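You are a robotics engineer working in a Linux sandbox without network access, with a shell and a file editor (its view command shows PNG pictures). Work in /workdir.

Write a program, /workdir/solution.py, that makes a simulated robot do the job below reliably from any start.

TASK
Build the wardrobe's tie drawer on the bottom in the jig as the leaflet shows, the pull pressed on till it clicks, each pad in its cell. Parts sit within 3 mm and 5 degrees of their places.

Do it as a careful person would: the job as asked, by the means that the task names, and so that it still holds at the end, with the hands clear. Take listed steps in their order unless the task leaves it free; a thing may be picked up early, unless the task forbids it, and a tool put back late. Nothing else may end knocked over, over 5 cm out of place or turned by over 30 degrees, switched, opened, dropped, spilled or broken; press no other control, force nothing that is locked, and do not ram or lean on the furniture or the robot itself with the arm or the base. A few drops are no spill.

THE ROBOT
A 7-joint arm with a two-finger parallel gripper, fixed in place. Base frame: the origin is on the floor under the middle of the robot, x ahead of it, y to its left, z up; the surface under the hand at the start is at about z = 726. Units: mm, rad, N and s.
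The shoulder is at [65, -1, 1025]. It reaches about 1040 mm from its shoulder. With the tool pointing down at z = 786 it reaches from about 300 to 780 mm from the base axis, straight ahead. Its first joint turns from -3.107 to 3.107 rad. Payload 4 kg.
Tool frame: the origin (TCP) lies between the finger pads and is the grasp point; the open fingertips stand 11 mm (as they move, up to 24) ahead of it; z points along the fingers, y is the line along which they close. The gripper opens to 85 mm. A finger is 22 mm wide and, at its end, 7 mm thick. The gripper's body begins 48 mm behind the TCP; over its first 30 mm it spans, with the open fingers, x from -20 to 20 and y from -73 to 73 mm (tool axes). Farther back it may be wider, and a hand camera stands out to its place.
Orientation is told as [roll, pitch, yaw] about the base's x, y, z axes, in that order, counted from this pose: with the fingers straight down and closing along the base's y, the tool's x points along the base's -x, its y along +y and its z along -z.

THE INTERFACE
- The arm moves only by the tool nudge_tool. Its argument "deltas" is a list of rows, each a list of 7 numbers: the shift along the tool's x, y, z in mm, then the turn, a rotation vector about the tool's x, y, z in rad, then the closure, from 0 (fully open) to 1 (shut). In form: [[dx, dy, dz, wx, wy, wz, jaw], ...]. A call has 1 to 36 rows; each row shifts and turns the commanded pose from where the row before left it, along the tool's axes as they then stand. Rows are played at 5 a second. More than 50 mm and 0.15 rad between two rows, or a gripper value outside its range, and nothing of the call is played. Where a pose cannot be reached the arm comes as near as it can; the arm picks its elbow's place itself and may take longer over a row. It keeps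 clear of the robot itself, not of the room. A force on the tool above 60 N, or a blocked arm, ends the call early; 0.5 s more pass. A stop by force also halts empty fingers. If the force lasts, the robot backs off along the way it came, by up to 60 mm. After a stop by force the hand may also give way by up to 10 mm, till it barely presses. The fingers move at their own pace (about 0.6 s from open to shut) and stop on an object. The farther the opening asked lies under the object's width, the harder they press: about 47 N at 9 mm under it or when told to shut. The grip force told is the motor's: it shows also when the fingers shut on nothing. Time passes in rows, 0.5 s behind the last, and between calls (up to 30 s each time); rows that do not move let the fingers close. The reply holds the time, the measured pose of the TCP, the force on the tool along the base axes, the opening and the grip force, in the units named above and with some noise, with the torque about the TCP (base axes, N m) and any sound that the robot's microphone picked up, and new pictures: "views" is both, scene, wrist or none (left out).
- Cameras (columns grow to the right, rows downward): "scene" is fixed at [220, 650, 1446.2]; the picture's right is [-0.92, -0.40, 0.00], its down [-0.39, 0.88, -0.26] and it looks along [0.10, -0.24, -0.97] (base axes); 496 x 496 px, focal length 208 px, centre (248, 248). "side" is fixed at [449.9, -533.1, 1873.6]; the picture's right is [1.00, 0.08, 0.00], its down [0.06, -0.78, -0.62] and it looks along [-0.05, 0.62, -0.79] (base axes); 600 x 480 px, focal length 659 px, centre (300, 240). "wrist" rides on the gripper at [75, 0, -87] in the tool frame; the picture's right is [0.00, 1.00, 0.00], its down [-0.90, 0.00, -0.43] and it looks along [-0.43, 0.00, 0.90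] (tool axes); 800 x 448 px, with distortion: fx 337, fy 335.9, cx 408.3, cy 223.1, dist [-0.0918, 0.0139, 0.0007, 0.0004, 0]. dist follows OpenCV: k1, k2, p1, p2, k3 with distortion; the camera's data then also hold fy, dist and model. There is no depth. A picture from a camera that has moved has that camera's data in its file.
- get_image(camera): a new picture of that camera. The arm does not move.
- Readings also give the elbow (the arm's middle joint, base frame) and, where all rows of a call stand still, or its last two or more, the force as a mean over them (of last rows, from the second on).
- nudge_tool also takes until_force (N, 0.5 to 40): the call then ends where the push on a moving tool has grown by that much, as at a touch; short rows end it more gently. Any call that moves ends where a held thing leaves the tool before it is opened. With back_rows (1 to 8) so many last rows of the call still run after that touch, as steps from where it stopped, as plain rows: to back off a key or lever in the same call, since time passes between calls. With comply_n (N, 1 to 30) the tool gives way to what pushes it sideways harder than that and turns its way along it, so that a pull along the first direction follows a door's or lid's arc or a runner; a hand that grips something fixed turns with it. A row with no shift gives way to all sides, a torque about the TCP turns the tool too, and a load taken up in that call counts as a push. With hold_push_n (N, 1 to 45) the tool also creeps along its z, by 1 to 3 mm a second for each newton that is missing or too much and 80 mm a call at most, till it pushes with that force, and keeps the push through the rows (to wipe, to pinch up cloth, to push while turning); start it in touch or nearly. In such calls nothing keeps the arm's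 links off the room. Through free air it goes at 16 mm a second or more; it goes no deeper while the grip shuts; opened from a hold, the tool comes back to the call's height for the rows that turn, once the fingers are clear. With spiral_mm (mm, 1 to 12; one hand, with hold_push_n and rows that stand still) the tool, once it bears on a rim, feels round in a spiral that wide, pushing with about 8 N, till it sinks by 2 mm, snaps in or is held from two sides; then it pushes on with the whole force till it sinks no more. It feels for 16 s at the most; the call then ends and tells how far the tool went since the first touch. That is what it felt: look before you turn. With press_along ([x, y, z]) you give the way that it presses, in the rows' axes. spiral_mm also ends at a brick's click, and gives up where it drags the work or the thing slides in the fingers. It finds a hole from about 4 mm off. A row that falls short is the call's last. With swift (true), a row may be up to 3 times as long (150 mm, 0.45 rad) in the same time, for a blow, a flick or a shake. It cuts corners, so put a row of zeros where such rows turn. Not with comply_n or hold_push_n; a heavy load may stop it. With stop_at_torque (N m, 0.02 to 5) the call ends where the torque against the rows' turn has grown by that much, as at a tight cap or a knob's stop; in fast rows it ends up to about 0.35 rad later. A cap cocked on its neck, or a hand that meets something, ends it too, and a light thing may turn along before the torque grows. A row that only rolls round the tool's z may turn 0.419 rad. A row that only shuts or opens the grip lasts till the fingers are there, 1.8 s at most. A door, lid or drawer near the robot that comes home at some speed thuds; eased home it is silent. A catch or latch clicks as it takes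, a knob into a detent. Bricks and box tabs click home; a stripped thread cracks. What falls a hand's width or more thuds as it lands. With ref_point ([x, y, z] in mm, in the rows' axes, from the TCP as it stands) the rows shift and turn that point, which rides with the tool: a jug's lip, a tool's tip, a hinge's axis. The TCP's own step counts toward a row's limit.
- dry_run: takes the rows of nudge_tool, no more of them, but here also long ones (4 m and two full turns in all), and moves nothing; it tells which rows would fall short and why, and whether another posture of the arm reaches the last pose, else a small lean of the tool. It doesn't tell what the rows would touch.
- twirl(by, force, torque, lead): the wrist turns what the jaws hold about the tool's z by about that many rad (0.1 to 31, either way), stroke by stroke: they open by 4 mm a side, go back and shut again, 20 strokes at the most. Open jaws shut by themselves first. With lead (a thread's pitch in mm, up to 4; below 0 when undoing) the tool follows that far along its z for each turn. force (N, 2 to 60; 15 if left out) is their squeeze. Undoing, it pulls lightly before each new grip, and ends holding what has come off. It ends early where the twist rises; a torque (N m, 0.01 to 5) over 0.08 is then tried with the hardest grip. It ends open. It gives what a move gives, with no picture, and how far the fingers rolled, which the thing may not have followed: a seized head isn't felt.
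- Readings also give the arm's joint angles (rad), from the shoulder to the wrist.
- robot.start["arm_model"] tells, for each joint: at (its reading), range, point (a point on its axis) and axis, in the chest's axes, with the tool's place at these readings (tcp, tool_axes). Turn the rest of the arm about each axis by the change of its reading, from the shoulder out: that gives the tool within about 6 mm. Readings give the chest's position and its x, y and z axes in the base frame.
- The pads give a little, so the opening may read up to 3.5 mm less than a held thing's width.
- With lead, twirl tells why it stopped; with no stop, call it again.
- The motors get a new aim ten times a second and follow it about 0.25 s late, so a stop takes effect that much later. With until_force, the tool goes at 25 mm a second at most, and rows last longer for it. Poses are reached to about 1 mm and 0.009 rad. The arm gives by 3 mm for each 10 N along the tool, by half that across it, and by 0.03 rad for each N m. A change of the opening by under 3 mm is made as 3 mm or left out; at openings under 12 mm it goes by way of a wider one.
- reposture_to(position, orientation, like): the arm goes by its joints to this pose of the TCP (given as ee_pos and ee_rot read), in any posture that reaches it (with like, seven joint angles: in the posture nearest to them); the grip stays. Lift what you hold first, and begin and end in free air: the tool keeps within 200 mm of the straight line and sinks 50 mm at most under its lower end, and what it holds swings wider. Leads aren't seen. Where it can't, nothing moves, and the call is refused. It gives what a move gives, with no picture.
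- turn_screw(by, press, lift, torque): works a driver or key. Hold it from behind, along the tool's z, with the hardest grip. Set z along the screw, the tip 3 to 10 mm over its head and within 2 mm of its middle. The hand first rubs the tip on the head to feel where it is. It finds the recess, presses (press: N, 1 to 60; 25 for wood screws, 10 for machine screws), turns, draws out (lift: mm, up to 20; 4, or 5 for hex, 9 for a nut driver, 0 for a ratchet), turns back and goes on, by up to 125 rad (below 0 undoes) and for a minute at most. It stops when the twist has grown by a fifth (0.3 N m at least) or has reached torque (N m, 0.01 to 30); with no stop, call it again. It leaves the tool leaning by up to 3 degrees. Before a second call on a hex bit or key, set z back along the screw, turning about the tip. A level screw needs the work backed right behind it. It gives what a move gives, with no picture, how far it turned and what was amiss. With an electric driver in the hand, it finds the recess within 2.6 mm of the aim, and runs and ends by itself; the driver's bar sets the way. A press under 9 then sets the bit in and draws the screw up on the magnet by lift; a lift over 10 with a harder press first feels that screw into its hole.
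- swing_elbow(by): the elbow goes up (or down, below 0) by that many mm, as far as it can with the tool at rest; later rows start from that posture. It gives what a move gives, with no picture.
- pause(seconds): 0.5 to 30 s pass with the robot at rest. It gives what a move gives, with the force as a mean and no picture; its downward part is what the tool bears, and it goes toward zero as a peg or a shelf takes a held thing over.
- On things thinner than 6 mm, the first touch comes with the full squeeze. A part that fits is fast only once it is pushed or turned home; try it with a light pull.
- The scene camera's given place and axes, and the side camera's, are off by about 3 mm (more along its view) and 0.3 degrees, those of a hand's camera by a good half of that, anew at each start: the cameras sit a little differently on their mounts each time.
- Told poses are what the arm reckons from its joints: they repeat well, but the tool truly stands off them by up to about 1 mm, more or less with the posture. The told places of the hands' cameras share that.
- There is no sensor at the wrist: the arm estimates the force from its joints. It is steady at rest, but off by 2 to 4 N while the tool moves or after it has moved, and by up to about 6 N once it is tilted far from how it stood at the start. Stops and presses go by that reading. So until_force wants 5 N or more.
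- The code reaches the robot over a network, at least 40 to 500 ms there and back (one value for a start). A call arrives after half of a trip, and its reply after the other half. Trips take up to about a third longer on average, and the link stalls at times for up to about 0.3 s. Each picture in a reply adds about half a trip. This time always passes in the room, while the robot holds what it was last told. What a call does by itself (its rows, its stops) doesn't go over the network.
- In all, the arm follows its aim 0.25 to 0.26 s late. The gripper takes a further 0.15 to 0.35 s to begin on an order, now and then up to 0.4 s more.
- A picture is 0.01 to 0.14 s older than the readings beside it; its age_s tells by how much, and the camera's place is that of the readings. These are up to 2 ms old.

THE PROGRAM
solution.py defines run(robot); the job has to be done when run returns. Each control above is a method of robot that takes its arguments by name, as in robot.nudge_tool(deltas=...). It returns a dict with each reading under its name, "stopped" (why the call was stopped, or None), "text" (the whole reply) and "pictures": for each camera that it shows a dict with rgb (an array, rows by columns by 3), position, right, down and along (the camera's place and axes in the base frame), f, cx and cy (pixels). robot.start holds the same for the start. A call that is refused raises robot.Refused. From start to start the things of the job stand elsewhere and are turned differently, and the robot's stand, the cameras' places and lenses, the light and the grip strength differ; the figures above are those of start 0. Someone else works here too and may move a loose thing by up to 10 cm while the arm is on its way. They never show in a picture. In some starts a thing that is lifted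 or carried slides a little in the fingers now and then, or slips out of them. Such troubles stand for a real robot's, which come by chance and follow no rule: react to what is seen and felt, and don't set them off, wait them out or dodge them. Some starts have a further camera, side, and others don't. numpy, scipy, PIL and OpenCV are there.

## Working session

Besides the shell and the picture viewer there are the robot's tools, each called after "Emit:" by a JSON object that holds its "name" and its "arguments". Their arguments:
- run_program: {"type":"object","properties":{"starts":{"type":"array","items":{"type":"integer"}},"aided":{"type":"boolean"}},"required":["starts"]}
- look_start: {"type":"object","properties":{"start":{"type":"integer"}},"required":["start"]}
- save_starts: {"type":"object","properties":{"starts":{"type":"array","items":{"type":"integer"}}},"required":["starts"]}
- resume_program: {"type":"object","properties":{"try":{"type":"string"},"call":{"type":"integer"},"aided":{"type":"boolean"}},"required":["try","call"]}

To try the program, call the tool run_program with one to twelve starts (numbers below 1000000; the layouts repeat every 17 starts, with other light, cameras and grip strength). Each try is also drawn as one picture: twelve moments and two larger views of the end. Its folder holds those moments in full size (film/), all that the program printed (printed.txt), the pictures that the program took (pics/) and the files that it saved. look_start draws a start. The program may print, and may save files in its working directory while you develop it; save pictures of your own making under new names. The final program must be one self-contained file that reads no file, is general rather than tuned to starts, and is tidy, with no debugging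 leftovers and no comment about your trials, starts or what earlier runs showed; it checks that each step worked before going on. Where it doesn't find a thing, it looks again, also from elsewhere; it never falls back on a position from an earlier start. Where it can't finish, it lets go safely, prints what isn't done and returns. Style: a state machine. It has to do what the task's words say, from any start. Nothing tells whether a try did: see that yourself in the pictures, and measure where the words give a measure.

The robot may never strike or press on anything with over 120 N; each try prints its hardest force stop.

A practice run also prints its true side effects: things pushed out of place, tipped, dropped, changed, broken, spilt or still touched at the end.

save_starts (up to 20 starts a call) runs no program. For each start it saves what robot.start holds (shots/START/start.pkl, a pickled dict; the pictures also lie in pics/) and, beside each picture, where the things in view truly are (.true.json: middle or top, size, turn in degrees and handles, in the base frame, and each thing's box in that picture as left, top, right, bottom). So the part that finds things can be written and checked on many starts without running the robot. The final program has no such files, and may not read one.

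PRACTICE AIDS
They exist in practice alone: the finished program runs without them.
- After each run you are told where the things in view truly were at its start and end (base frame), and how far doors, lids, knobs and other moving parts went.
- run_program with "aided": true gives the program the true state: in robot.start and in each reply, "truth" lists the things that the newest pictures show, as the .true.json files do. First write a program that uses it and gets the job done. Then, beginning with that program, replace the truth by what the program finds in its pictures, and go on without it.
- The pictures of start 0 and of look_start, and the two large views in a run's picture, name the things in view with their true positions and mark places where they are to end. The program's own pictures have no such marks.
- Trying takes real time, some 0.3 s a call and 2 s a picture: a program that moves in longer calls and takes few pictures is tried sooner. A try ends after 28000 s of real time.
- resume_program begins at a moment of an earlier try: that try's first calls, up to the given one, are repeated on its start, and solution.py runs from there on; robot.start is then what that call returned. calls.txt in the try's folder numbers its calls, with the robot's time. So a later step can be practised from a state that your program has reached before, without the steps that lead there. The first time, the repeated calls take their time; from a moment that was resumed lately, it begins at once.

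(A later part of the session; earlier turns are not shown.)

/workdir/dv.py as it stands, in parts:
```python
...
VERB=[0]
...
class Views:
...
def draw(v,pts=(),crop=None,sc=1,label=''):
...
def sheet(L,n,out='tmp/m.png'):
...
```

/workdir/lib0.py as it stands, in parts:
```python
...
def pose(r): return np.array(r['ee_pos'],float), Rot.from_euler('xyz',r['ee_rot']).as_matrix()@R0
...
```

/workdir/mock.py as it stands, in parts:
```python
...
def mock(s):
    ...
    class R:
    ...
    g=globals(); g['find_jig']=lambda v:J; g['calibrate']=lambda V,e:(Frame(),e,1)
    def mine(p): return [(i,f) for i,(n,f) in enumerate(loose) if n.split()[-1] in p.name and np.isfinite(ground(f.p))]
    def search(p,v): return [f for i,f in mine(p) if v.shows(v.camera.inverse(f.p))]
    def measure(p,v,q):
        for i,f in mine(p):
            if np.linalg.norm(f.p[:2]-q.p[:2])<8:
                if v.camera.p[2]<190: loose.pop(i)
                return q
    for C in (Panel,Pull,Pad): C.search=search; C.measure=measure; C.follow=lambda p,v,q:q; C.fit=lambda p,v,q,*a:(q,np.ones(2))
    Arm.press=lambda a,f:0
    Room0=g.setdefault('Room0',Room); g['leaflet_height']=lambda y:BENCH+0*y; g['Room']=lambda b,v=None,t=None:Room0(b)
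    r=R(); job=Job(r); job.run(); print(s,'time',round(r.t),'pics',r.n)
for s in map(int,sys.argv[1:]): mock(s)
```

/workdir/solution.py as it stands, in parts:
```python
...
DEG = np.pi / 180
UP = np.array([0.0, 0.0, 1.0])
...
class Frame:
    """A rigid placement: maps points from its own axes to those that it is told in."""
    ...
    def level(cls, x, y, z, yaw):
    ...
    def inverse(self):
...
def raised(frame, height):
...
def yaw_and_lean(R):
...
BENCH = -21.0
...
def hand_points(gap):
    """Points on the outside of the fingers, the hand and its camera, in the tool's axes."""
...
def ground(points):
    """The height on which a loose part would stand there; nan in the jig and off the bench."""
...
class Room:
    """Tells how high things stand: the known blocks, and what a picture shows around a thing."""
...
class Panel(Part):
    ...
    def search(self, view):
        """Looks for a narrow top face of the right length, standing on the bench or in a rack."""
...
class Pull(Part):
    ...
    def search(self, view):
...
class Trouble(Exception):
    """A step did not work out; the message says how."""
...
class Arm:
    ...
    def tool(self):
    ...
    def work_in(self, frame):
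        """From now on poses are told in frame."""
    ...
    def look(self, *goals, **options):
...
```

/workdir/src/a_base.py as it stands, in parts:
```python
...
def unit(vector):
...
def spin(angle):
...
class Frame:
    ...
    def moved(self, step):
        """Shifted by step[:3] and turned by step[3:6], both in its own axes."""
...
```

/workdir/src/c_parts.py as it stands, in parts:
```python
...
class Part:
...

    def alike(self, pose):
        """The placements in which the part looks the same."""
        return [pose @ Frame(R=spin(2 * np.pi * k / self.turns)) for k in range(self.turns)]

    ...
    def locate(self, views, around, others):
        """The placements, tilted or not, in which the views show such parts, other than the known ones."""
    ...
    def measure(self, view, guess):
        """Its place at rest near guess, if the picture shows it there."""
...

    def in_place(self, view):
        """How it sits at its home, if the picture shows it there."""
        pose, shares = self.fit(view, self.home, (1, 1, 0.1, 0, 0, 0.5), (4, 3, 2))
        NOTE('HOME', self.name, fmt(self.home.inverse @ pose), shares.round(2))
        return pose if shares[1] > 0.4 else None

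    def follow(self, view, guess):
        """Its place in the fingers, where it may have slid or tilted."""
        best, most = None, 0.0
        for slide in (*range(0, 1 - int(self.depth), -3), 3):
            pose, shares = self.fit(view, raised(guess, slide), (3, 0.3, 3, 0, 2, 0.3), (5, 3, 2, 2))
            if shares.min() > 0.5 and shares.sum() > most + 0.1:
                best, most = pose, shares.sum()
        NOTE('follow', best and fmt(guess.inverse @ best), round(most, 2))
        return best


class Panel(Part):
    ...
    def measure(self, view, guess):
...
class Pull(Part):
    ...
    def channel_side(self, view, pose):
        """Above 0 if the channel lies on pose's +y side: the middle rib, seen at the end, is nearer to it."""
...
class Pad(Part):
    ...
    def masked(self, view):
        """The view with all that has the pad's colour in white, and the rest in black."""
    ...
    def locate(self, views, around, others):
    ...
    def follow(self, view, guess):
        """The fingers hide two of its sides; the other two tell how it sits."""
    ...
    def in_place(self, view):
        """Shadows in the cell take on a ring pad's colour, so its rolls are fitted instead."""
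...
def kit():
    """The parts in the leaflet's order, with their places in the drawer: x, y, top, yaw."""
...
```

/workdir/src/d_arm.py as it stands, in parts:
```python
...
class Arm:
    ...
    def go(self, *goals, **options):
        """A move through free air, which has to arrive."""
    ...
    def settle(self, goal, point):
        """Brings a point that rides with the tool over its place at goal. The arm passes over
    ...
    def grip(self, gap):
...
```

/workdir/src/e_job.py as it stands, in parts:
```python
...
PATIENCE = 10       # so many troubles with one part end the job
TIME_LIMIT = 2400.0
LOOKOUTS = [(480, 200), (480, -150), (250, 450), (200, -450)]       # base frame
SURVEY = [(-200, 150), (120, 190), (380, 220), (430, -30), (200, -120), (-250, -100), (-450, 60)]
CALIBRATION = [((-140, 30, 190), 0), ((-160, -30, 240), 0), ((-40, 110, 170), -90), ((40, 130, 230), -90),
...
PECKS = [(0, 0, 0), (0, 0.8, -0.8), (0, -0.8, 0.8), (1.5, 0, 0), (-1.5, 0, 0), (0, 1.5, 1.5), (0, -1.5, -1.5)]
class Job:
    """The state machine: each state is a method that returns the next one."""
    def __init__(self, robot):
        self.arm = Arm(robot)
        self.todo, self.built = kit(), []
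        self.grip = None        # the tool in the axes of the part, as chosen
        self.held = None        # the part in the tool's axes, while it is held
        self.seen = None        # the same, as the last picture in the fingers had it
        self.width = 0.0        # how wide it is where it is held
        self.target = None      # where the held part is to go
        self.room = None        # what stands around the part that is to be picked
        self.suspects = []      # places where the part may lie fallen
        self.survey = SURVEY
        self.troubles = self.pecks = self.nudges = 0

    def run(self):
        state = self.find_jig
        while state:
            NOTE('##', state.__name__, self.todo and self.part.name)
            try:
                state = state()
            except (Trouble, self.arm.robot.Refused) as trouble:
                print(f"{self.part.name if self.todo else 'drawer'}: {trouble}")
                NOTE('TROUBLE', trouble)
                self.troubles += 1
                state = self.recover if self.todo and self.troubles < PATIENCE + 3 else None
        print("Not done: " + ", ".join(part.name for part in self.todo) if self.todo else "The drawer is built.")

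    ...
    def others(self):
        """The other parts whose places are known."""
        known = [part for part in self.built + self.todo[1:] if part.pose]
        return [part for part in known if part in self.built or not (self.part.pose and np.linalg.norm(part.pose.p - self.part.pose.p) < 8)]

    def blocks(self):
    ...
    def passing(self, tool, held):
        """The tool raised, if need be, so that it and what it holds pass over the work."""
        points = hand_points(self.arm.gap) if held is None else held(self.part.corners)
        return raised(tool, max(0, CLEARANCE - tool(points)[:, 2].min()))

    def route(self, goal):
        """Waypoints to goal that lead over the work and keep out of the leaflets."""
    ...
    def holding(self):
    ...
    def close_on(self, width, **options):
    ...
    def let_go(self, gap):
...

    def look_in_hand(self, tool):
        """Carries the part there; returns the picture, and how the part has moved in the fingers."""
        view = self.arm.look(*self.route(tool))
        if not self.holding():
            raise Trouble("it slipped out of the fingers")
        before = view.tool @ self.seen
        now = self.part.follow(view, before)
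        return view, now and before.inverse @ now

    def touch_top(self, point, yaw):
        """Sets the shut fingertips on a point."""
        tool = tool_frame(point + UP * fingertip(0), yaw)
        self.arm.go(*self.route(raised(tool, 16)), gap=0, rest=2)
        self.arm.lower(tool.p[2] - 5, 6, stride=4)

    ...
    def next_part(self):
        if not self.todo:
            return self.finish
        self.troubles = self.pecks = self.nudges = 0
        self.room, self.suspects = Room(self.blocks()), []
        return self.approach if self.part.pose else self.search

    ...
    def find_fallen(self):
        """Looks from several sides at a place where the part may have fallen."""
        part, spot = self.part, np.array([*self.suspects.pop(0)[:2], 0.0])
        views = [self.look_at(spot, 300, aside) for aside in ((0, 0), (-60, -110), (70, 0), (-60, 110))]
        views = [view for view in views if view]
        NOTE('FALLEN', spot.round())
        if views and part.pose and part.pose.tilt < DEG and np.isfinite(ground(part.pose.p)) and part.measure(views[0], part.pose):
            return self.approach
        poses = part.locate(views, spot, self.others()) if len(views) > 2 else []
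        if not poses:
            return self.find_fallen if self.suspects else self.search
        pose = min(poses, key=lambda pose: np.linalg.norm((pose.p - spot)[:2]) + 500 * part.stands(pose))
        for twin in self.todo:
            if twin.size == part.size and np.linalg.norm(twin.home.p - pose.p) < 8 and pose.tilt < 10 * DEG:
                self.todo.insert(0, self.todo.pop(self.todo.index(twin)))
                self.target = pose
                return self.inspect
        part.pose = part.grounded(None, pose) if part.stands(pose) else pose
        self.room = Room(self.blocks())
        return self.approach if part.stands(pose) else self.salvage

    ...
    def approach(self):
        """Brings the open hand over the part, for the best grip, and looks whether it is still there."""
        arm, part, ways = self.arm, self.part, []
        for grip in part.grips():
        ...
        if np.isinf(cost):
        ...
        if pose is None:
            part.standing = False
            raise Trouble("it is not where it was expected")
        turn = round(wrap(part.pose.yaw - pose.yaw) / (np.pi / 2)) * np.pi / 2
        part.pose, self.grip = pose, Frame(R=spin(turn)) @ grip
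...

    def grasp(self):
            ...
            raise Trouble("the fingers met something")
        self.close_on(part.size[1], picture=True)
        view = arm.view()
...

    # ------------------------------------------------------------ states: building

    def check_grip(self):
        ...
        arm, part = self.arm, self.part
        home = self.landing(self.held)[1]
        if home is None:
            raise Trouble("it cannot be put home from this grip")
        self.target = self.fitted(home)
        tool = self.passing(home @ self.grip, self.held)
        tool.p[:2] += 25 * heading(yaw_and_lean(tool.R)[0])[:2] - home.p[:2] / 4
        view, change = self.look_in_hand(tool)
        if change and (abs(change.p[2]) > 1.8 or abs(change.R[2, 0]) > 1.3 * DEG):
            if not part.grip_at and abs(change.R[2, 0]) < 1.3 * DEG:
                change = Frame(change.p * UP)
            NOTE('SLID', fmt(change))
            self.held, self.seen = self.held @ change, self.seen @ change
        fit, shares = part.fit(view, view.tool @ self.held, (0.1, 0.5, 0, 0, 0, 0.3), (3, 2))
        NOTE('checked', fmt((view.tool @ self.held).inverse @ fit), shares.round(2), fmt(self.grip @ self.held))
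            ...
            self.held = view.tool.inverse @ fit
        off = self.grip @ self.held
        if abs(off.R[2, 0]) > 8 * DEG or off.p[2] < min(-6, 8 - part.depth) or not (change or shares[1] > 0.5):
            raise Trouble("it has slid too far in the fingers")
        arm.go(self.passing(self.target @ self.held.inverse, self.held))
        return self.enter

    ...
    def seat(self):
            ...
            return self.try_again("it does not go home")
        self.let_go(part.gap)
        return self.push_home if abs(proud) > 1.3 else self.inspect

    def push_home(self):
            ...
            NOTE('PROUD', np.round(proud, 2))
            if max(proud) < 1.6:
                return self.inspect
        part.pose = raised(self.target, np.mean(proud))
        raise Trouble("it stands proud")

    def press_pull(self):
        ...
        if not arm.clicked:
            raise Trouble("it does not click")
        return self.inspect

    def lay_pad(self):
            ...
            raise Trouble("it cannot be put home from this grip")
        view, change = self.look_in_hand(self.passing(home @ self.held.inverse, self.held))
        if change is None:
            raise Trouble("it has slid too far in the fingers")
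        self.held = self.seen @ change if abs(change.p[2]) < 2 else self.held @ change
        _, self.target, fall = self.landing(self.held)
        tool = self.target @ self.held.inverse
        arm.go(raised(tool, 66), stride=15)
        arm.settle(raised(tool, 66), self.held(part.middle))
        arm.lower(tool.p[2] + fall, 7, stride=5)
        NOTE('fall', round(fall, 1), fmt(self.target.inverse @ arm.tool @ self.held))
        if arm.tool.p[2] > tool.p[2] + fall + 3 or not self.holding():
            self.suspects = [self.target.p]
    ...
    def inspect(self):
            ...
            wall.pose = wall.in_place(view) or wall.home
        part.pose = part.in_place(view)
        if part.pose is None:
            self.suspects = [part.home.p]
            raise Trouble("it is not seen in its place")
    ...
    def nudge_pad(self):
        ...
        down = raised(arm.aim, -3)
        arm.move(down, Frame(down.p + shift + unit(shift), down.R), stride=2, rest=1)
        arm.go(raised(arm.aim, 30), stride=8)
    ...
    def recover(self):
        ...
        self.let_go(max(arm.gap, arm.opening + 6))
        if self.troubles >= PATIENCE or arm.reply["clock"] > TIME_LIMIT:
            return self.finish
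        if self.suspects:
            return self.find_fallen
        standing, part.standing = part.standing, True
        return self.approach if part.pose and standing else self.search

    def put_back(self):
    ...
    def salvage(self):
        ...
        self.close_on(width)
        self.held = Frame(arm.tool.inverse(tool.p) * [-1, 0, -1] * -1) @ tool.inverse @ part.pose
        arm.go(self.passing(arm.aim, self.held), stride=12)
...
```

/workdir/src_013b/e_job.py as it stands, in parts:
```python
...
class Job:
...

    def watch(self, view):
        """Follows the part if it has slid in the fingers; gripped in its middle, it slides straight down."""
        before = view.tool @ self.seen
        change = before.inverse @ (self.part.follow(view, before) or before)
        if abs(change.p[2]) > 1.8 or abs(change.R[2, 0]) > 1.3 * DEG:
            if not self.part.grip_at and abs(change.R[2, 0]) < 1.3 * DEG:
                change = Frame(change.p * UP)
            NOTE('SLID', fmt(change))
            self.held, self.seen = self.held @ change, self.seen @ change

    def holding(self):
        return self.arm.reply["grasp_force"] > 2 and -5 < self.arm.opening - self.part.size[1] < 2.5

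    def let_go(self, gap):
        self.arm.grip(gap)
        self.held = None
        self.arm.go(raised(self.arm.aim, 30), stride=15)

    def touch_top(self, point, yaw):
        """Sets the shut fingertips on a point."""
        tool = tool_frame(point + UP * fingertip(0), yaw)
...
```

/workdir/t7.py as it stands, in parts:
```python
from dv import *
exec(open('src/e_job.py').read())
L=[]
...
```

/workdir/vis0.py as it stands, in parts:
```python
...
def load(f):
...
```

```bash
cd /workdir; python - <<'E'
p='src/c_parts.py'; s=open(p).read()
s=s.replace('''    def alike(self, pose):''','''    def top_at(self, p):
        """How high its top is when it stands at p; the racks take the dowels in."""
        return ground(p) + self.size[2] + self.dowels * (ground(p) == BENCH)

    def stands(self, pose):
        return bool(pose.tilt < 8 * DEG and abs(pose.p[2] - self.top_at(pose.p)) < 7)

    def grounded(self, view, pose):
        """Pose stood level on the ground, where the view shows it."""
        sight = view.camera.p - pose.p
        return Frame.level(*(pose.p + sight * np.nan_to_num(self.top_at(pose.p) - pose.p[2]) / sight[2]), pose.yaw)

    def alike(self, pose):''')
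open(p,'w').write(s)

p='src/e_job.py'; s=open(p).read()
def rep(a,b):
    global s
    assert s.count(a)==1,(s.count(a),a)
    s=s.replace(a,b)
rep('''TIME_LIMIT = 2400.0
''','''TIME_LIMIT = 2400.0
NUDGE = 2.0         # a pad that lies farther than this from the middle of its cell is drawn there
''')
rep('''        self.survey = SURVEY
''','''        self.felt = False       # whether the fingertips have felt the part at home
        self.survey = SURVEY
''')
rep('''        while state:
            NOTE''','''        while state:
            exhausted = self.troubles >= PATIENCE or self.arm.reply["clock"] > TIME_LIMIT
            if exhausted and state in (self.approach, self.search, self.find_fallen, self.salvage):
                state = self.finish
            NOTE''')
rep('''        known = [part for part in self.built + self.todo[1:] if part.pose]
        return [part for part in known if part in self.built or not (self.part.pose and np.linalg.norm(part.pose.p - self.part.pose.p) < 8)]
''','''        own = self.part.pose.p if self.part.pose else np.inf
        return self.built + [part for part in self.todo[1:] if part.pose and np.linalg.norm(part.pose.p - own) > 8]
''')
rep('''        points = hand_points(self.arm.gap) if held is None else held(self.part.corners)
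''','''        points = np.vstack([hand_points(self.arm.gap)] + ([held(self.part.corners)] if held else []))
''')
rep('''        """Carries the part there; returns the picture, and how the part has moved in the fingers."""
        view = self.arm.look(*self.route(tool))
        if not self.holding():
            raise Trouble("it slipped out of the fingers")
        before = view.tool @ self.seen
        now = self.part.follow(view, before)
        return view, now and before.inverse @ now
''','''        """Carries the part there and follows it if it has slid; gripped in its middle, it slides straight down."""
        part, view = self.part, self.arm.look(*self.route(tool))
        if not self.holding():
            raise Trouble("it slipped out of the fingers")
        before = view.tool @ self.seen
        now = part.follow(view, before)
        change = before.inverse @ (now or before)
        if abs(change.p[2]) > 1.8 or abs(change.R[2, 0]) > 1.3 * DEG:
            if not part.grip_at and abs(change.R[2, 0]) < 1.3 * DEG:
                change = Frame(change.p * UP)
            NOTE('SLID', fmt(change))
            self.held, self.seen = self.held @ change, self.seen @ change
        off = self.grip @ self.held
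        if now is None or abs(off.R[2, 0]) > 8 * DEG or off.p[2] < min(-6, 8 - part.depth):
            raise Trouble("it has slid too far in the fingers")
        return view
''')
rep('''        view, change = self.look_in_hand(tool)
        if change and (abs(change.p[2]) > 1.8 or abs(change.R[2, 0]) > 1.3 * DEG):
            if not part.grip_at and abs(change.R[2, 0]) < 1.3 * DEG:
                change = Frame(change.p * UP)
            NOTE('SLID', fmt(change))
            self.held, self.seen = self.held @ change, self.seen @ change
''','''        view = self.look_in_hand(tool)
''')
rep('''        off = self.grip @ self.held
        if abs(off.R[2, 0]) > 8 * DEG or off.p[2] < min(-6, 8 - part.depth) or not (change or shares[1] > 0.5):
            raise Trouble("it has slid too far in the fingers")
''','')
rep('''        view, change = self.look_in_hand(self.passing(home @ self.held.inverse, self.held))
        if change is None:
            raise Trouble("it has slid too far in the fingers")
        self.held = self.seen @ change if abs(change.p[2]) < 2 else self.held @ change
''','''        self.look_in_hand(self.passing(home @ self.held.inverse, self.held))
''')
rep('''        self.room, self.suspects = Room(self.blocks()), []
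''','''        self.room, self.suspects, self.felt = Room(self.blocks()), [], False
''')
rep('''        if views and part.pose and part.pose.tilt < DEG and np.isfinite(ground(part.pose.p)) and part.measure(views[0], part.pose):
            return self.approach
''','''        near = views and part.pose and np.linalg.norm((part.pose.p - spot)[:2]) < 80
        if near and part.stands(part.pose) and part.measure(views[0], part.pose):
            self.suspects = []
            return self.approach
''')
rep('''        for twin in self.todo:
''','''        self.suspects = []
        for twin in self.todo:
''')
rep("part.grounded(None, pose)","part.grounded(views[0], pose)")
rep('''            part.standing = False
            raise Trouble("it is not where it was expected")
''','''            self.troubles += 1
            return self.search
''')
rep('''            if max(proud) < 1.6:
                return self.inspect
        part.pose = raised(self.target, np.mean(proud))
        raise Trouble("it stands proud")
''','''            self.felt = np.abs(proud).max() < 1.6
            if self.felt:
                return self.inspect
        part.pose = raised(self.target, np.mean(proud))
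        raise Trouble("it does not sit at its height")
''')
rep('''            raise Trouble("it does not click")
''','''            raise Trouble("it does not click")
        self.felt = True
''')
rep('''        part.pose = part.in_place(view)
        if part.pose is None:
''','''        part.pose = part.in_place(view) or (part.home if self.felt else None)
        if part.pose is None and isinstance(part, Panel):
            return self.push_home
        if part.pose is None:
''')
rep('''        if self.troubles >= PATIENCE or arm.reply["clock"] > TIME_LIMIT:
            return self.finish
        if self.suspects:
            return self.find_fallen
        standing, part.standing = part.standing, True
        return self.approach if part.pose and standing else self.search
''','''        return self.find_fallen if self.suspects else self.approach if part.pose else self.search
''')
rep('''        self.let_go(part.gap)
        return self.recover
''','''        self.let_go(part.gap)
        return self.find_fallen if self.suspects else self.approach
''')
rep("Frame(arm.tool.inverse(tool.p) * [-1, 0, -1] * -1)","Frame(arm.tool.inverse(tool.p) * [1, 0, 1])")
rep('''        self.troubles += 1
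        return self.recover
''','''        self.troubles += 1
        return self.find_fallen
''')
open(p,'w').write(s)
E
cat > src/z_dev.py <<'E'


import pickle, os, traceback
VIEWS, NOTES = [], []
RNG = np.random.default_rng(int.from_bytes(os.urandom(4), 'little'))
DEV = dict(dict(rough=0, drop={}, stop=(), resume=None, padoff=0, until=None), **DEV)
ROUGH = RNG.random() < DEV['rough']
FIRST = {}
def PECK(job):
    p = np.array(PECKS[job.pecks % len(PECKS)], float)
    if ROUGH and job.part.name not in FIRST:
        FIRST[job.part.name] = 1
        k = RNG.integers(3); a = RNG.uniform(.7, 2.0) * RNG.choice([-1, 1])
        p = np.array([[a, 0, 0], [0, a, a], [0, a, 0] if RNG.random() < .5 else [0, 0, a]][k])
    NOTE('PECK', job.pecks, p.round(2))
    return p
def fmt(f):
    return '(%.2f %.2f %.2f | %.2f %.2f %.2f)' % (*f.p, *(Rotation.from_matrix(f.R).as_rotvec() / DEG))
def LOG(what, arm, extra):
    r = arm.reply
    if what == 'view':
        VIEWS.append(dict(pic={k: v for k, v in r['pictures']['wrist'].items() if k != 'rgb'}, opening=r['opening'], work=(arm.work.p, arm.work.R), eye=(arm.eye.p, arm.eye.R), tool=(arm.tool.p, arm.tool.R), clock=r['clock'], truth=r.get('truth'),
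                          others=JOB[0].todo and [(p.name, p.pose.p, p.pose.R) for p in JOB[0].others()], start=START))
        NOTE('  view', len(VIEWS) - 1)
    else:
        t = arm.tool; y, l = yaw_and_lean(t.R)
        NOTE('  t=%.1f' % r['clock'], t.p.round(1), 'yaw %.1f' % (y / DEG), (l / DEG).round(1), 'off', (t.p - arm.aim.p).round(1), 'F', (arm.work.R.T @ r['wrist_force']).round(0), 'M', (arm.work.R.T @ r['torque']).round(2), 'op', r['opening'], r['grasp_force'], extra or '', (r['stopped'] or '')[:60],
             *[k + ':' + str(r[k]) for k in r if k not in ('clock', 'ee_pos', 'ee_rot', 'wrist_force', 'torque', 'opening', 'grasp_force', 'joint angles', 'elbow', 'chest position', 'chest axes', 'stopped', 'text', 'pictures', 'truth', 'mean force', "joints allow a turn about the tool's z of")])
def NOTE(*a):
    NOTES.append(' '.join(map(str, a)))
class Stop(Exception): pass
class Proxy:
    """Practice only: lets go of the part in mid-carry, to see what the recovery makes of it."""
    def __init__(s, robot):
        s.robot, s.start, s.Refused, s.reposture_to, s.done, s.calls = robot, robot.start, robot.Refused, robot.reposture_to, set(), 0
        s.one = RNG.choice(DEV['drop']['one']) if 'one' in DEV['drop'] else None
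    def nudge_tool(s, deltas, **k):
        job = JOB[0]; state = [n for n in NOTES[-40:] if n.startswith('##')][-1:] 
        s.calls += 1
        if s.calls > 4000: raise Stop('calls')
        if job.todo and job.held is not None and state and state[0].split()[1] in ('check_grip', 'lay_pad') and job.part.name not in s.done:
            s.done.add(job.part.name)
            if s.one == len(job.built) or RNG.random() < DEV['drop'].get(type(job.part).__name__, 0):
                n = int(RNG.integers(1, max(2, len(deltas) - 2))); jaw = 1 - (job.width + 8) / 85
                NOTE('FORCED', job.part.name, n, len(deltas))
                deltas = [d if i < n else [*d[:6], jaw] for i, d in enumerate(deltas)][:n + 3]
                s.robot.nudge_tool(deltas=deltas, views='none')
                r = dict(s.robot.nudge_tool(deltas=[[0] * 6 + [1.0]] * 2, views='none')); r['stopped'] = 'forced: the held thing left the tool'
                return r
        return s.robot.nudge_tool(deltas=deltas, **k)
JOB, START = [], {}
_find_fallen, _landing, _next_part = Job.find_fallen, Job.landing, Job.next_part
def find_fallen(self):
    nxt = _find_fallen(self)
    if type(self.part).__name__ in DEV['stop'] and nxt != self.approach: raise Stop('fallen')
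    return nxt
def landing(self, held):
    c, home, fall = _landing(self, held)
    if home and DEV['padoff'] and isinstance(self.part, Pad):
        home = Frame(home.p + [0, FIRST.setdefault('off' + self.part.name, RNG.choice([-1, 1]) * DEV['padoff']), 0], home.R)
    return c, home, fall
def next_part(self):
    if DEV['until'] and len(self.built) >= DEV['until']: raise Stop('until')
    return _next_part(self)
Job.find_fallen, Job.landing, Job.next_part = find_fallen, landing, next_part
def run(robot):
    np.set_printoptions(suppress=True, linewidth=200)
    NOTE('ROUGH', ROUGH)
    try:
        proxy = Proxy(robot); R = DEV['resume']
        if R:
            NOTE(list(robot.start))
            proxy.start = {**R['start'], **robot.start, 'pictures': {'wrist': dict(right=[1, 0, 0], down=[0, 1, 0], along=[0, 0, 1])}}
        START.update({k: proxy.start[k] for k in ('arm_model', 'chest position', 'chest axes')})
        job = Job(proxy); JOB.append(job)
        if R:
            job.arm.work_in(Frame(*R['work'])); job.arm.eye = Frame(*R['eye'])
            job.built, job.todo = job.todo[:R['n']], job.todo[R['n']:]
            for p in job.built: p.pose = p.home
            job.find_jig = job.next_part
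        job.run()
    except Stop as e:
        NOTE('STOP', e); print('stop', e)
    except Exception:
        NOTE(traceback.format_exc()); print(traceback.format_exc()[-600:])
    finally:
        pickle.dump(VIEWS, open('views.pkl', 'wb'))
        open('notes.txt', 'w').write('\n'.join(NOTES) + '\n')
E
cat > mk.sh <<'E'
#!/bin/bash
cd /workdir; (cat src/{a_base,b_vision,c_jig,c_parts,d_arm,e_job}.py; echo; echo "DEV = dict($1)"; cat src/z_dev.py) > solution.py; python -c "import ast;ast.parse(open('solution.py').read())"
E
./mk.sh ""; sed -i 's/r=R(); job=Job(r); job.run()/r=R(); job=Job(r); JOB[:]=[job]; job.run()/; s/C.follow=lambda p,v,q:q;/C.follow=lambda p,v,q:q; C.in_place=lambda p,v:p.home;/' mock.py; time python mock.py 0 2 3 4 5 6 7 2>&1 | tail -30; head -5 runs/013_start41/calls.txt | cut -c1-200
```

```text
The drawer is built.
0 time 534 pics 92
The drawer is built.
2 time 514 pics 89
The drawer is built.
3 time 535 pics 93
The drawer is built.
4 time 516 pics 89
The drawer is built.
5 time 509 pics 88
The drawer is built.
6 time 522 pics 91
The drawer is built.
7 time 506 pics 84
1 1.3 s nudge_tool
2 9.4 s reposture_to
3 10.2 s nudge_tool
4 15.3 s nudge_tool
5 16.7 s nudge_tool
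real	0m45.273s
user	0m45.262s
sys	0m0.092s
```

Emit:
{"name": "save_starts", "arguments": {"starts": [41]}}

```text
shots/41: start.pkl, pics/000_scene.true.json, pics/000_wrist.true.json, pics/000_side.true.json
```

```bash
cd /workdir; cat > mkres.py <<'E'
# usage: mkres.py TRY N "extra dev options" : builds solution.py to resume just before part N; prints the call number
import sys,pickle,re,subprocess,numpy as np
t,n=sys.argv[1],int(sys.argv[2]); M=pickle.load(open(f'runs/{t}/views.pkl','rb'))[-1]
st=M.get('start') or pickle.load(open(f"shots/{t.split('start')[1]}/start.pkl",'rb'))
L=open(f'runs/{t}/notes.txt').read().split('\n'); i=[k for k,l in enumerate(L) if l.startswith('## next_part')][n]
clock=float(re.search(r't=([\d.]+)',[l for l in L[:i] if l.startswith('  t=')][-1]).group(1))
C=[l.split() for l in open(f'runs/{t}/calls.txt') if l[0].isdigit()]; call=min(C,key=lambda c:abs(float(c[1])-clock))
R=dict(n=n,work=[a.tolist() for a in M['work']],eye=[a.tolist() for a in M['eye']],start={k:st[k] for k in('arm_model','chest position','chest axes')})
subprocess.run(['./mk.sh',f'resume={R!r}, {sys.argv[3]}']); print(t,clock,call)
E
python mkres.py 013_start41 10 "padoff=3"
```

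```text
013_start41 429.5 ['289', '429.5', 's', 'nudge_tool']
```

Emit:
{"name": "resume_program", "arguments": {"try": "013_start41", "call": 289, "aided": true}}

```text
start 41: the program ran to its end; ended at 911 s after 236 calls; force stops 0; side effects: none; picture: runs/015_start41/film.png
truly, at the start (base frame, mm): drawer side middle [251.0, 548.0, 755.0], turned -45.0 degrees; drawer side middle [216.0, 583.0, 755.0], turned 135.0 degrees; beech drawer back middle [180.0, 619.0, 759.0], turned -135.0 degrees; walnut drawer front middle [145.0, 654.0, 765.0], turned -135.0 degrees; long divider middle [534.0, 265.0, 753.0], turned 45.0 degrees; long divider middle [555.0, 244.0, 753.0], turned 45.0 degrees; short divider middle [576.0, 223.0, 753.0], turned 45.0 degrees; short divider middle [598.0, 202.0, 753.0], turned 45.0 degrees; short divider middle [619.0, 180.0, 753.0], turned 45.0 degrees; watch cushion middle [659.0, 115.0, 737.0], turned 135.0 degrees; watch cushion middle [569.0, 43.0, 737.0], turned 174.0 degrees; watch cushion middle [673.0, 377.0, 737.0], turned -24.0 degrees; ring pad middle [773.0, 193.0, 735.0], turned 44.0 degrees; ring pad middle [796.0, 388.0, 735.0], turned 13.0 degrees; edge pull middle [446.0, 594.0, 725.0], turned 7.0 degrees; shelf pin pack middle [728.0, -71.0, 733.0], turned 41.0 degrees
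truly, at the end (base frame, mm): drawer side middle [311.0, 489.0, 761.0], turned -45.0 degrees; drawer side middle [481.0, 319.0, 761.0], turned 135.0 degrees; beech drawer back middle [464.0, 472.0, 765.0], turned 135.0 degrees; walnut drawer front middle [328.0, 336.0, 771.0], turned -45.0 degrees; long divider middle [374.0, 382.0, 759.0], turned 135.0 degrees; long divider middle [418.0, 426.0, 759.0], turned 135.0 degrees; short divider middle [355.0, 445.0, 759.0], turned 45.0 degrees; short divider middle [396.0, 404.0, 759.0], turned 45.0 degrees; short divider middle [438.0, 363.0, 759.0], turned 45.0 degrees; watch cushion middle [333.0, 382.0, 758.0], turned 136.0 degrees; watch cushion middle [374.0, 340.0, 758.0], turned -134.0 degrees; watch cushion middle [292.0, 423.0, 758.0], turned -44.0 degrees; ring pad middle [458.0, 342.0, 756.0], turned -45.0 degrees; ring pad middle [797.0, 388.0, 735.0], turned 13.0 degrees; edge pull middle [321.0, 330.0, 796.0], turned -45.0 degrees; drawer bottom middle [396.0, 403.0, 736.0], turned -45.0 degrees
far ring pad: it has slid too far in the fingers
far ring pad: it has slid too far in the fingers
far ring pad: it has slid too far in the fingers
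far ring pad: it has slid too far in the fingers
far ring pad: it has slid too far in the fingers
far ring pad: it has slid too far in the fingers
far ring pad: it has slid too far in the fingers
far ring pad: it has slid too far in the fingers
far ring pad: it has slid too far in the fingers
far ring pad: it has slid too far in the fingers
Not done: far ring pad
```

```bash
cd /workdir; grep -v "^  t=\|view\|candidate\|^grips\|^held" runs/015_start41/notes.txt | cut -c1-130 | head -120; grep -A8 -m2 "## nudge" runs/015_start41/notes.txt | cut -c1-150
```

```text
ROUGH False
['stopped', 'text', 'clock', 'ee_pos', 'ee_rot', 'wrist_force', 'torque', 'opening', 'grasp_force', 'joint angles', 'elbow', "join
## next_part left watch cushion
## search left watch cushion
measure (-0.04 -0.07 -0.01 | -0.00 0.00 0.00) [1. 1.]
## approach left watch cushion
measure (-0.17 0.30 -0.04 | 0.00 -0.00 -0.10) [1. 1.]
## grasp left watch cushion
follow (0.12 0.08 -0.69 | -0.00 -0.00 0.00) [0.5 1. ]
## lay_pad left watch cushion
follow (0.03 0.83 1.63 | -0.00 0.00 -0.00) [0.56 1.  ]
fall 33.3 (-0.22 0.00 32.06 | 0.00 0.11 0.01)
## inspect left watch cushion
HOME left watch cushion (0.21 1.99 -0.00 | -0.00 0.00 0.11) [0.59 1.  ]
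## next_part middle watch cushion
## search middle watch cushion
measure (0.49 0.44 -0.00 | -0.00 0.00 -0.00) [1. 1.]
## approach middle watch cushion
measure (-0.13 0.50 0.02 | -0.00 0.00 -0.00) [1. 1.]
## grasp middle watch cushion
follow (0.09 0.33 0.15 | 0.00 -0.00 -0.00) [0.66 1.  ]
## lay_pad middle watch cushion
follow (0.01 0.44 0.55 | -0.00 -0.00 -0.00) [0.53 0.95]
fall 21.8 (-0.03 -0.04 20.62 | 0.00 0.17 -0.02)
## inspect middle watch cushion
HOME middle watch cushion (-0.06 1.72 0.00 | -0.00 -0.00 -0.04) [1. 1.]
## next_part right watch cushion
## search right watch cushion
measure (-0.06 0.11 0.04 | -0.00 0.00 0.04) [1. 1.]
## approach right watch cushion
measure (0.43 -0.46 0.04 | -0.00 -0.00 0.02) [1. 1.]
## grasp right watch cushion
follow (-0.00 -0.18 -0.07 | -0.00 -0.00 0.00) [1.   0.36]
## lay_pad right watch cushion
follow (0.68 0.04 1.11 | 0.00 0.00 0.00) [0.84 0.59]
fall 22.4 (0.03 0.05 21.78 | 0.06 0.17 -0.02)
## inspect right watch cushion
HOME right watch cushion (1.33 -0.36 0.00 | -0.00 0.00 -0.35) [0.97 1.  ]
## next_part near ring pad
## search near ring pad
measure (-0.19 0.11 -0.02 | -0.00 0.00 -0.57) [1. 1.]
## approach near ring pad
measure (0.60 0.26 -0.02 | 0.00 0.00 -0.14) [1. 1.]
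## grasp near ring pad
follow (0.03 -0.22 0.28 | -0.00 0.00 0.00) [1.   0.59]
## lay_pad near ring pad
follow (0.19 -0.04 -0.13 | 0.00 0.00 0.00) [0.81 0.91]
fall 25.9 (-0.11 0.97 24.77 | -0.11 0.00 -0.10)
## inspect near ring pad
HOME near ring pad (-0.61 2.94 -0.01 | -0.00 -0.00 -0.20) [0.91 0.36]
HOME rolls (-0.36 3.94 0.00 | -0.00 -0.00 -0.71)
## nudge_pad near ring pad
## inspect near ring pad
HOME near ring pad (-0.18 0.11 -0.00 | -0.00 0.00 -0.01) [0.69 0.91]
HOME rolls (0.10 0.20 0.01 | -0.00 0.00 -0.65)
## next_part far ring pad
## search far ring pad
measure (0.04 0.10 -0.01 | -0.00 0.00 0.37) [1. 1.]
## approach far ring pad
measure (-0.03 0.12 -0.02 | 0.00 -0.00 0.15) [1. 1.]
## grasp far ring pad
follow (-0.90 -0.13 -3.80 | -0.00 -0.00 -0.00) [0.75 0.55]
## lay_pad far ring pad
follow (0.58 -0.01 1.60 | -0.00 -0.00 -0.00) [0.5  0.64]
TROUBLE it has slid too far in the fingers
## recover far ring pad
## put_back far ring pad
## approach far ring pad
measure (-0.32 -1.23 0.01 | 0.00 0.00 0.10) [1. 1.]
## grasp far ring pad
follow (-0.33 -0.13 -3.44 | -0.00 0.00 -0.00) [0.84 0.45]
## lay_pad far ring pad
follow (0.26 -0.08 -0.36 | -0.00 0.00 -0.00) [0.47 0.64]
TROUBLE it has slid too far in the fingers
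## recover far ring pad
## put_back far ring pad
## approach far ring pad
measure (0.49 -1.10 -0.02 | 0.00 0.00 -0.76) [1. 1.]
## grasp far ring pad
follow (-0.66 -0.09 -2.31 | 0.00 0.00 0.00) [0.84 0.59]
## lay_pad far ring pad
follow (0.13 -0.05 -0.32 | -0.00 0.00 -0.00) [0.56 0.55]
TROUBLE it has slid too far in the fingers
## recover far ring pad
## put_back far ring pad
## approach far ring pad
measure (0.35 -0.86 0.00 | 0.00 -0.00 -0.19) [1. 1.]
## grasp far ring pad
follow (-0.59 -0.12 -3.03 | -0.00 0.00 -0.00) [0.84 0.59]
## lay_pad far ring pad
follow (0.26 -0.07 0.21 | -0.00 0.00 -0.00) [0.5  0.77]
TROUBLE it has slid too far in the fingers
## recover far ring pad
## put_back far ring pad
## approach far ring pad
measure (0.26 -0.44 -0.02 | 0.00 0.00 0.02) [1. 1.]
## grasp far ring pad
follow (-0.63 -0.14 -2.97 | -0.00 0.00 -0.00) [0.81 0.5 ]
## lay_pad far ring pad
follow (0.28 -0.06 -0.12 | -0.00 -0.00 -0.00) [0.41 0.64]
TROUBLE it has slid too far in the fingers
## recover far ring pad
## put_back far ring pad
## approach far ring pad
measure (1.08 -1.09 -0.05 | 0.00 0.00 -0.15) [1.   0.95]
## grasp far ring pad
follow (-0.96 -0.13 -3.37 | -0.00 0.00 -0.00) [0.84 0.59]
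## lay_pad far ring pad
follow (0.62 -0.02 0.90 | -0.00 0.00 -0.00) [0.44 0.64]
TROUBLE it has slid too far in the fingers
## recover far ring pad
## put_back far ring pad
## approach far ring pad
measure (0.18 -1.13 -0.01 | 0.00 -0.00 -0.64) [1. 1.]
## grasp far ring pad
follow (-0.29 -0.10 -2.10 | -0.00 0.00 -0.00) [0.81 0.45]
## lay_pad far ring pad
follow (0.19 -0.07 -0.91 | -0.00 0.00 -0.00) [0.44 0.55]
TROUBLE it has slid too far in the fingers
## recover far ring pad
## nudge_pad near ring pad
  t=590.5 [85.9 10.1 68.8] yaw 180.0 [0.2 0.3] off [-1.   0.1 -0.9] F [-0. -1. -0.] M [ 0.4  -0.13 -0.04] op 0.0 40.6  
  t=592.5 [86.  10.2 53.4] yaw 180.0 [0.2 0.3] off [-0.8  0.3  4.7] F [-1. -2. -0.] M [ 0.39 -0.22  0.02] op 0.0 41.2 {'until_force': 6} stopped in ro
  t=594.8 [86.3  7.8 53.4] yaw 180.0 [0.4 0.1] off [-1.   2.8  3. ] F [-2.  1.  4.] M [ 0.28 -0.3   0.  ] op 0.0 41.6  
  t=596.2 [86.7  5.5 80.7] yaw 180.0 [0.  0.1] off [-0.6  0.6  0.3] F [-0. -2. -3.] M [ 0.46 -0.06 -0.05] op 0.0 41.0  
## inspect near ring pad
  t=600.9 [ 85.9 -17.2 108.4] yaw -94.6 [14.9 -1. ] off [-0.5  0.5 -0.4] F [-2. -0. -0.] M [ 0.21 -0.4  -0.06] op 85.1 0.0  
  view 27
HOME near ring pad (-0.18 0.11 -0.00 | -0.00 0.00 -0.01) [0.69 0.91]
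```

```bash
cd /workdir; python - <<'E'
p='src/c_parts.py'; s=open(p).read()
old=s[s.index('''    def follow(self, view, guess):
        """The fingers hide'''):s.index('''    def in_place(self, view):
        """Shadows''')]
s=s.replace(old,''); open(p,'w').write(s)
p='src/e_job.py'; s=open(p).read()
def rep(a,b):
    global s
    assert s.count(a)==1,(s.count(a),a)
    s=s.replace(a,b)
old=s[s.index("    def look_in_hand("):s.index("    def touch_top(")]
rep(old,'''    def watch(self, view):
        """Follows the part if it has slid in the fingers; gripped in its middle, it slides straight down."""
        part, before = self.part, view.tool @ self.seen
        now = part.follow(view, before)
        change = before.inverse @ (now or before)
        if abs(change.p[2]) > 1.8 or abs(change.R[2, 0]) > 1.3 * DEG:
            if not part.grip_at and abs(change.R[2, 0]) < 1.3 * DEG:
                change = Frame(change.p * UP)
            NOTE('SLID', fmt(change))
            self.held, self.seen = self.held @ change, self.seen @ change
        off = self.grip @ self.held
        if now is None or abs(off.R[2, 0]) > 8 * DEG or off.p[2] < min(-6, 8 - part.depth):
            raise Trouble("it has slid too far in the fingers")

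    def carry(self, tool, **options):
        self.arm.go(*self.route(tool), rest=1, **options)
        if not self.holding():
            raise Trouble("it slipped out of the fingers")

''')
rep('''        view = self.look_in_hand(tool)
''','''        self.carry(tool, picture=True)
        view = arm.view()
        self.watch(view)
''')
old=s[s.index("        self.close_on(part.size[1], picture=True)"):s.index("    # ------------------------------------------------------------ states: building")]
rep(old,'''        self.close_on(part.size[1], picture=not isinstance(part, Pad))
        rest = arm.tool @ self.grip.inverse
        rest = Frame.level(*rest.p[:2], part.pose.p[2], rest.yaw)
        rest = rest @ Frame(rest.inverse(part.pose.p) * np.abs(rest.R.T @ arm.tool.R[:, 0]).round() * [1, 1, 0])
        self.held = arm.tool.inverse @ rest
        if not isinstance(part, Pad):
            self.study_grip(arm.view(), rest)
        NOTE('held', fmt(self.grip @ self.held))
        arm.go(raised(arm.aim, 24), stride=8)
        return self.lay_pad if isinstance(part, Pad) else self.check_grip

''')
rep('''    def watch(self, view):''','''    def study_grip(self, view, rest):
        """Measures how the part sits in the fingers while it still rests on the ground."""
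        part = self.part
        fit, shares = part.fit(view, rest, (1, 0.5, 0.1, 0, 0, 0.3), (5, 3, 2))
        NOTE('gripped', fmt(rest.inverse @ fit), shares.round(2))
        rest = fit if shares.min() > 0.5 else rest
        if isinstance(part, Pull) and part.channel_side(view, rest) < 0:
            about = Frame(R=spin(np.pi))
            rest, part.pose, self.grip = rest @ about, part.pose @ about, about @ self.grip
        unroll = [0, 0, 0, -(self.grip @ view.tool.inverse @ rest).R[2, 1], 0, 0]
        self.held, self.seen = (view.tool.inverse @ pose.moved(unroll) for pose in (rest, part.follow(view, rest) or rest))

    def watch(self, view):''')
rep('''        home = self.landing(self.held)[1]
        if home is None:
            raise Trouble("it cannot be put home from this grip")
        self.look_in_hand(self.passing(home @ self.held.inverse, self.held))
        _, self.target, fall = self.landing(self.held)
        tool = self.target @ self.held.inverse
        arm.go(raised(tool, 66), stride=15)
        arm.settle(raised(tool, 66), self.held(part.middle))
''','''        _, self.target, fall = self.landing(self.held)
        if self.target is None:
            raise Trouble("it cannot be put home from this grip")
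        tool = self.target @ self.held.inverse
        self.carry(raised(tool, 72))
        arm.settle(raised(tool, 72), self.held(part.middle))
''')
rep("NUDGE = 2.0 ","NUDGE = 1.6 ")
rep("Frame(down.p + shift + unit(shift), down.R)","Frame(down.p + 1.15 * (shift + unit(shift)), down.R)")
open(p,'w').write(s)
E
python mkres.py 013_start41 10 "drop={'Pad':0.9}"
```

```text
013_start41 429.5 ['289', '429.5', 's', 'nudge_tool']
```

Emit:
{"name": "resume_program", "arguments": {"try": "013_start41", "call": 289, "aided": true}}

```text
start 41: the program ran to its end; ended at 827 s after 196 calls; force stops 0; side effects: none; picture: runs/016_start41/film.png
truly, at the start (base frame, mm): drawer side middle [251.0, 548.0, 755.0], turned -45.0 degrees; drawer side middle [216.0, 583.0, 755.0], turned 135.0 degrees; beech drawer back middle [180.0, 619.0, 759.0], turned -135.0 degrees; walnut drawer front middle [145.0, 654.0, 765.0], turned -135.0 degrees; long divider middle [534.0, 265.0, 753.0], turned 45.0 degrees; long divider middle [555.0, 244.0, 753.0], turned 45.0 degrees; short divider middle [576.0, 223.0, 753.0], turned 45.0 degrees; short divider middle [598.0, 202.0, 753.0], turned 45.0 degrees; short divider middle [619.0, 180.0, 753.0], turned 45.0 degrees; watch cushion middle [659.0, 115.0, 737.0], turned 135.0 degrees; watch cushion middle [569.0, 43.0, 737.0], turned 174.0 degrees; watch cushion middle [673.0, 377.0, 737.0], turned -24.0 degrees; ring pad middle [773.0, 193.0, 735.0], turned 44.0 degrees; ring pad middle [796.0, 388.0, 735.0], turned 13.0 degrees; edge pull middle [446.0, 594.0, 725.0], turned 7.0 degrees; shelf pin pack middle [728.0, -71.0, 733.0], turned 41.0 degrees
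truly, at the end (base frame, mm): drawer side middle [311.0, 489.0, 761.0], turned -45.0 degrees; drawer side middle [481.0, 319.0, 761.0], turned 135.0 degrees; beech drawer back middle [464.0, 472.0, 765.0], turned 135.0 degrees; walnut drawer front middle [328.0, 336.0, 771.0], turned -45.0 degrees; long divider middle [374.0, 382.0, 759.0], turned 135.0 degrees; long divider middle [418.0, 426.0, 759.0], turned 135.0 degrees; short divider middle [355.0, 445.0, 759.0], turned 45.0 degrees; short divider middle [396.0, 404.0, 759.0], turned 45.0 degrees; short divider middle [438.0, 363.0, 759.0], turned 45.0 degrees; watch cushion middle [291.0, 423.0, 792.0], turned 135.0 degrees; watch cushion middle [593.0, 6.0, 737.0], turned 172.0 degrees; watch cushion middle [295.0, 424.0, 758.0], turned -45.0 degrees; ring pad middle [773.0, 193.0, 735.0], turned 44.0 degrees; ring pad middle [796.0, 388.0, 735.0], turned 13.0 degrees; edge pull middle [321.0, 330.0, 796.0], turned -45.0 degrees; drawer bottom middle [396.0, 403.0, 736.0], turned -45.0 degrees
left watch cushion: the hand was stopped on its way (forced: the held thing left the tool)
left watch cushion: the hand met something on its way
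left watch cushion: it does not enter its cell
left watch cushion: it does not enter its cell
left watch cushion: it does not enter its cell
left watch cushion: it does not enter its cell
left watch cushion: it does not enter its cell
left watch cushion: it does not enter its cell
Not done: left watch cushion, middle watch cushion, right watch cushion, near ring pad, far ring pad
```

```bash
cd /workdir; grep -v "^  t=\|candidate\|^grips\|^held\|^measure\|^fall" runs/016_start41/notes.txt | cut -c1-130 | awk '/^  view/{printf " v%s",$2; next} /^##/{printf "\n%s", $2; next} {printf " | %s",$0}' | head -90
```

```text
 | ROUGH False | ['stopped', 'text', 'clock', 'ee_pos', 'ee_rot', 'wrist_force', 'torque', 'opening', 'grasp_force', 'joint angles', 'elbow', "join
next_part
search v0 v1 v2
approach v3
grasp
lay_pad | FORCED left watch cushion 14 19 | TROUBLE the hand was stopped on its way (forced: the held thing left the tool)
recover | DROP (-87.64 -62.12 117.35 | -0.00 0.11 0.16)
find_fallen v4 v5 v6 v7 | FALLEN [-88. -62.   0.]
search v8 v9 v10 v11 v12
approach v13
grasp
lay_pad
inspect v14 | HOME left watch cushion (-2.65 2.55 0.00 | -0.00 -0.00 -0.26) [0.44 0.5 ]
nudge_pad | TROUBLE the hand met something on its way
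recover
approach v15
search v16 v17 v18
approach v19
grasp
lay_pad | TROUBLE it does not enter its cell
recover
put_back
find_fallen v20 v21 v22 v23 | FALLEN [-88. -62.   0.]
search v24 v25
approach v26
grasp
lay_pad | TROUBLE it does not enter its cell
recover
put_back
find_fallen v27 v28 v29 v30 | FALLEN [-88. -62.   0.]
search v31 v32
approach v33
search v34 v35
approach v36
grasp
lay_pad | TROUBLE it does not enter its cell
recover
put_back
find_fallen v37 v38 v39 v40 | FALLEN [-88. -62.   0.]
search v41 v42
approach v43
grasp
lay_pad | TROUBLE it does not enter its cell
recover
put_back
find_fallen v44 v45 v46 v47 | FALLEN [-88. -62.   0.]
search v48 v49
approach v50
grasp
lay_pad | TROUBLE it does not enter its cell
recover
put_back
find_fallen v51 v52 v53 v54 | FALLEN [-88. -62.   0.]
search v55 v56
approach v57
grasp
lay_pad | TROUBLE it does not enter its cell
recover
put_back
finish v58
```

```bash
cd /workdir; cat > tmp/l1.py <<'E'
exec(open('dv.py').read().split("if __name__")[0])
V=Views('016_start41'); part=kit()[10]; vs=[V[i] for i in (4,5,6,7)]
sheet([draw(v,sc=.6) for v in vs]+[draw(part.masked(v),sc=.6) for v in vs],4)
VERB[0]=1
import time; t=time.time(); print(part.locate(vs,np.array([-88,-62,0]),[]),time.time()-t)
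E
python tmp/l1.py
```

```text
[] 1.390446424484253
```

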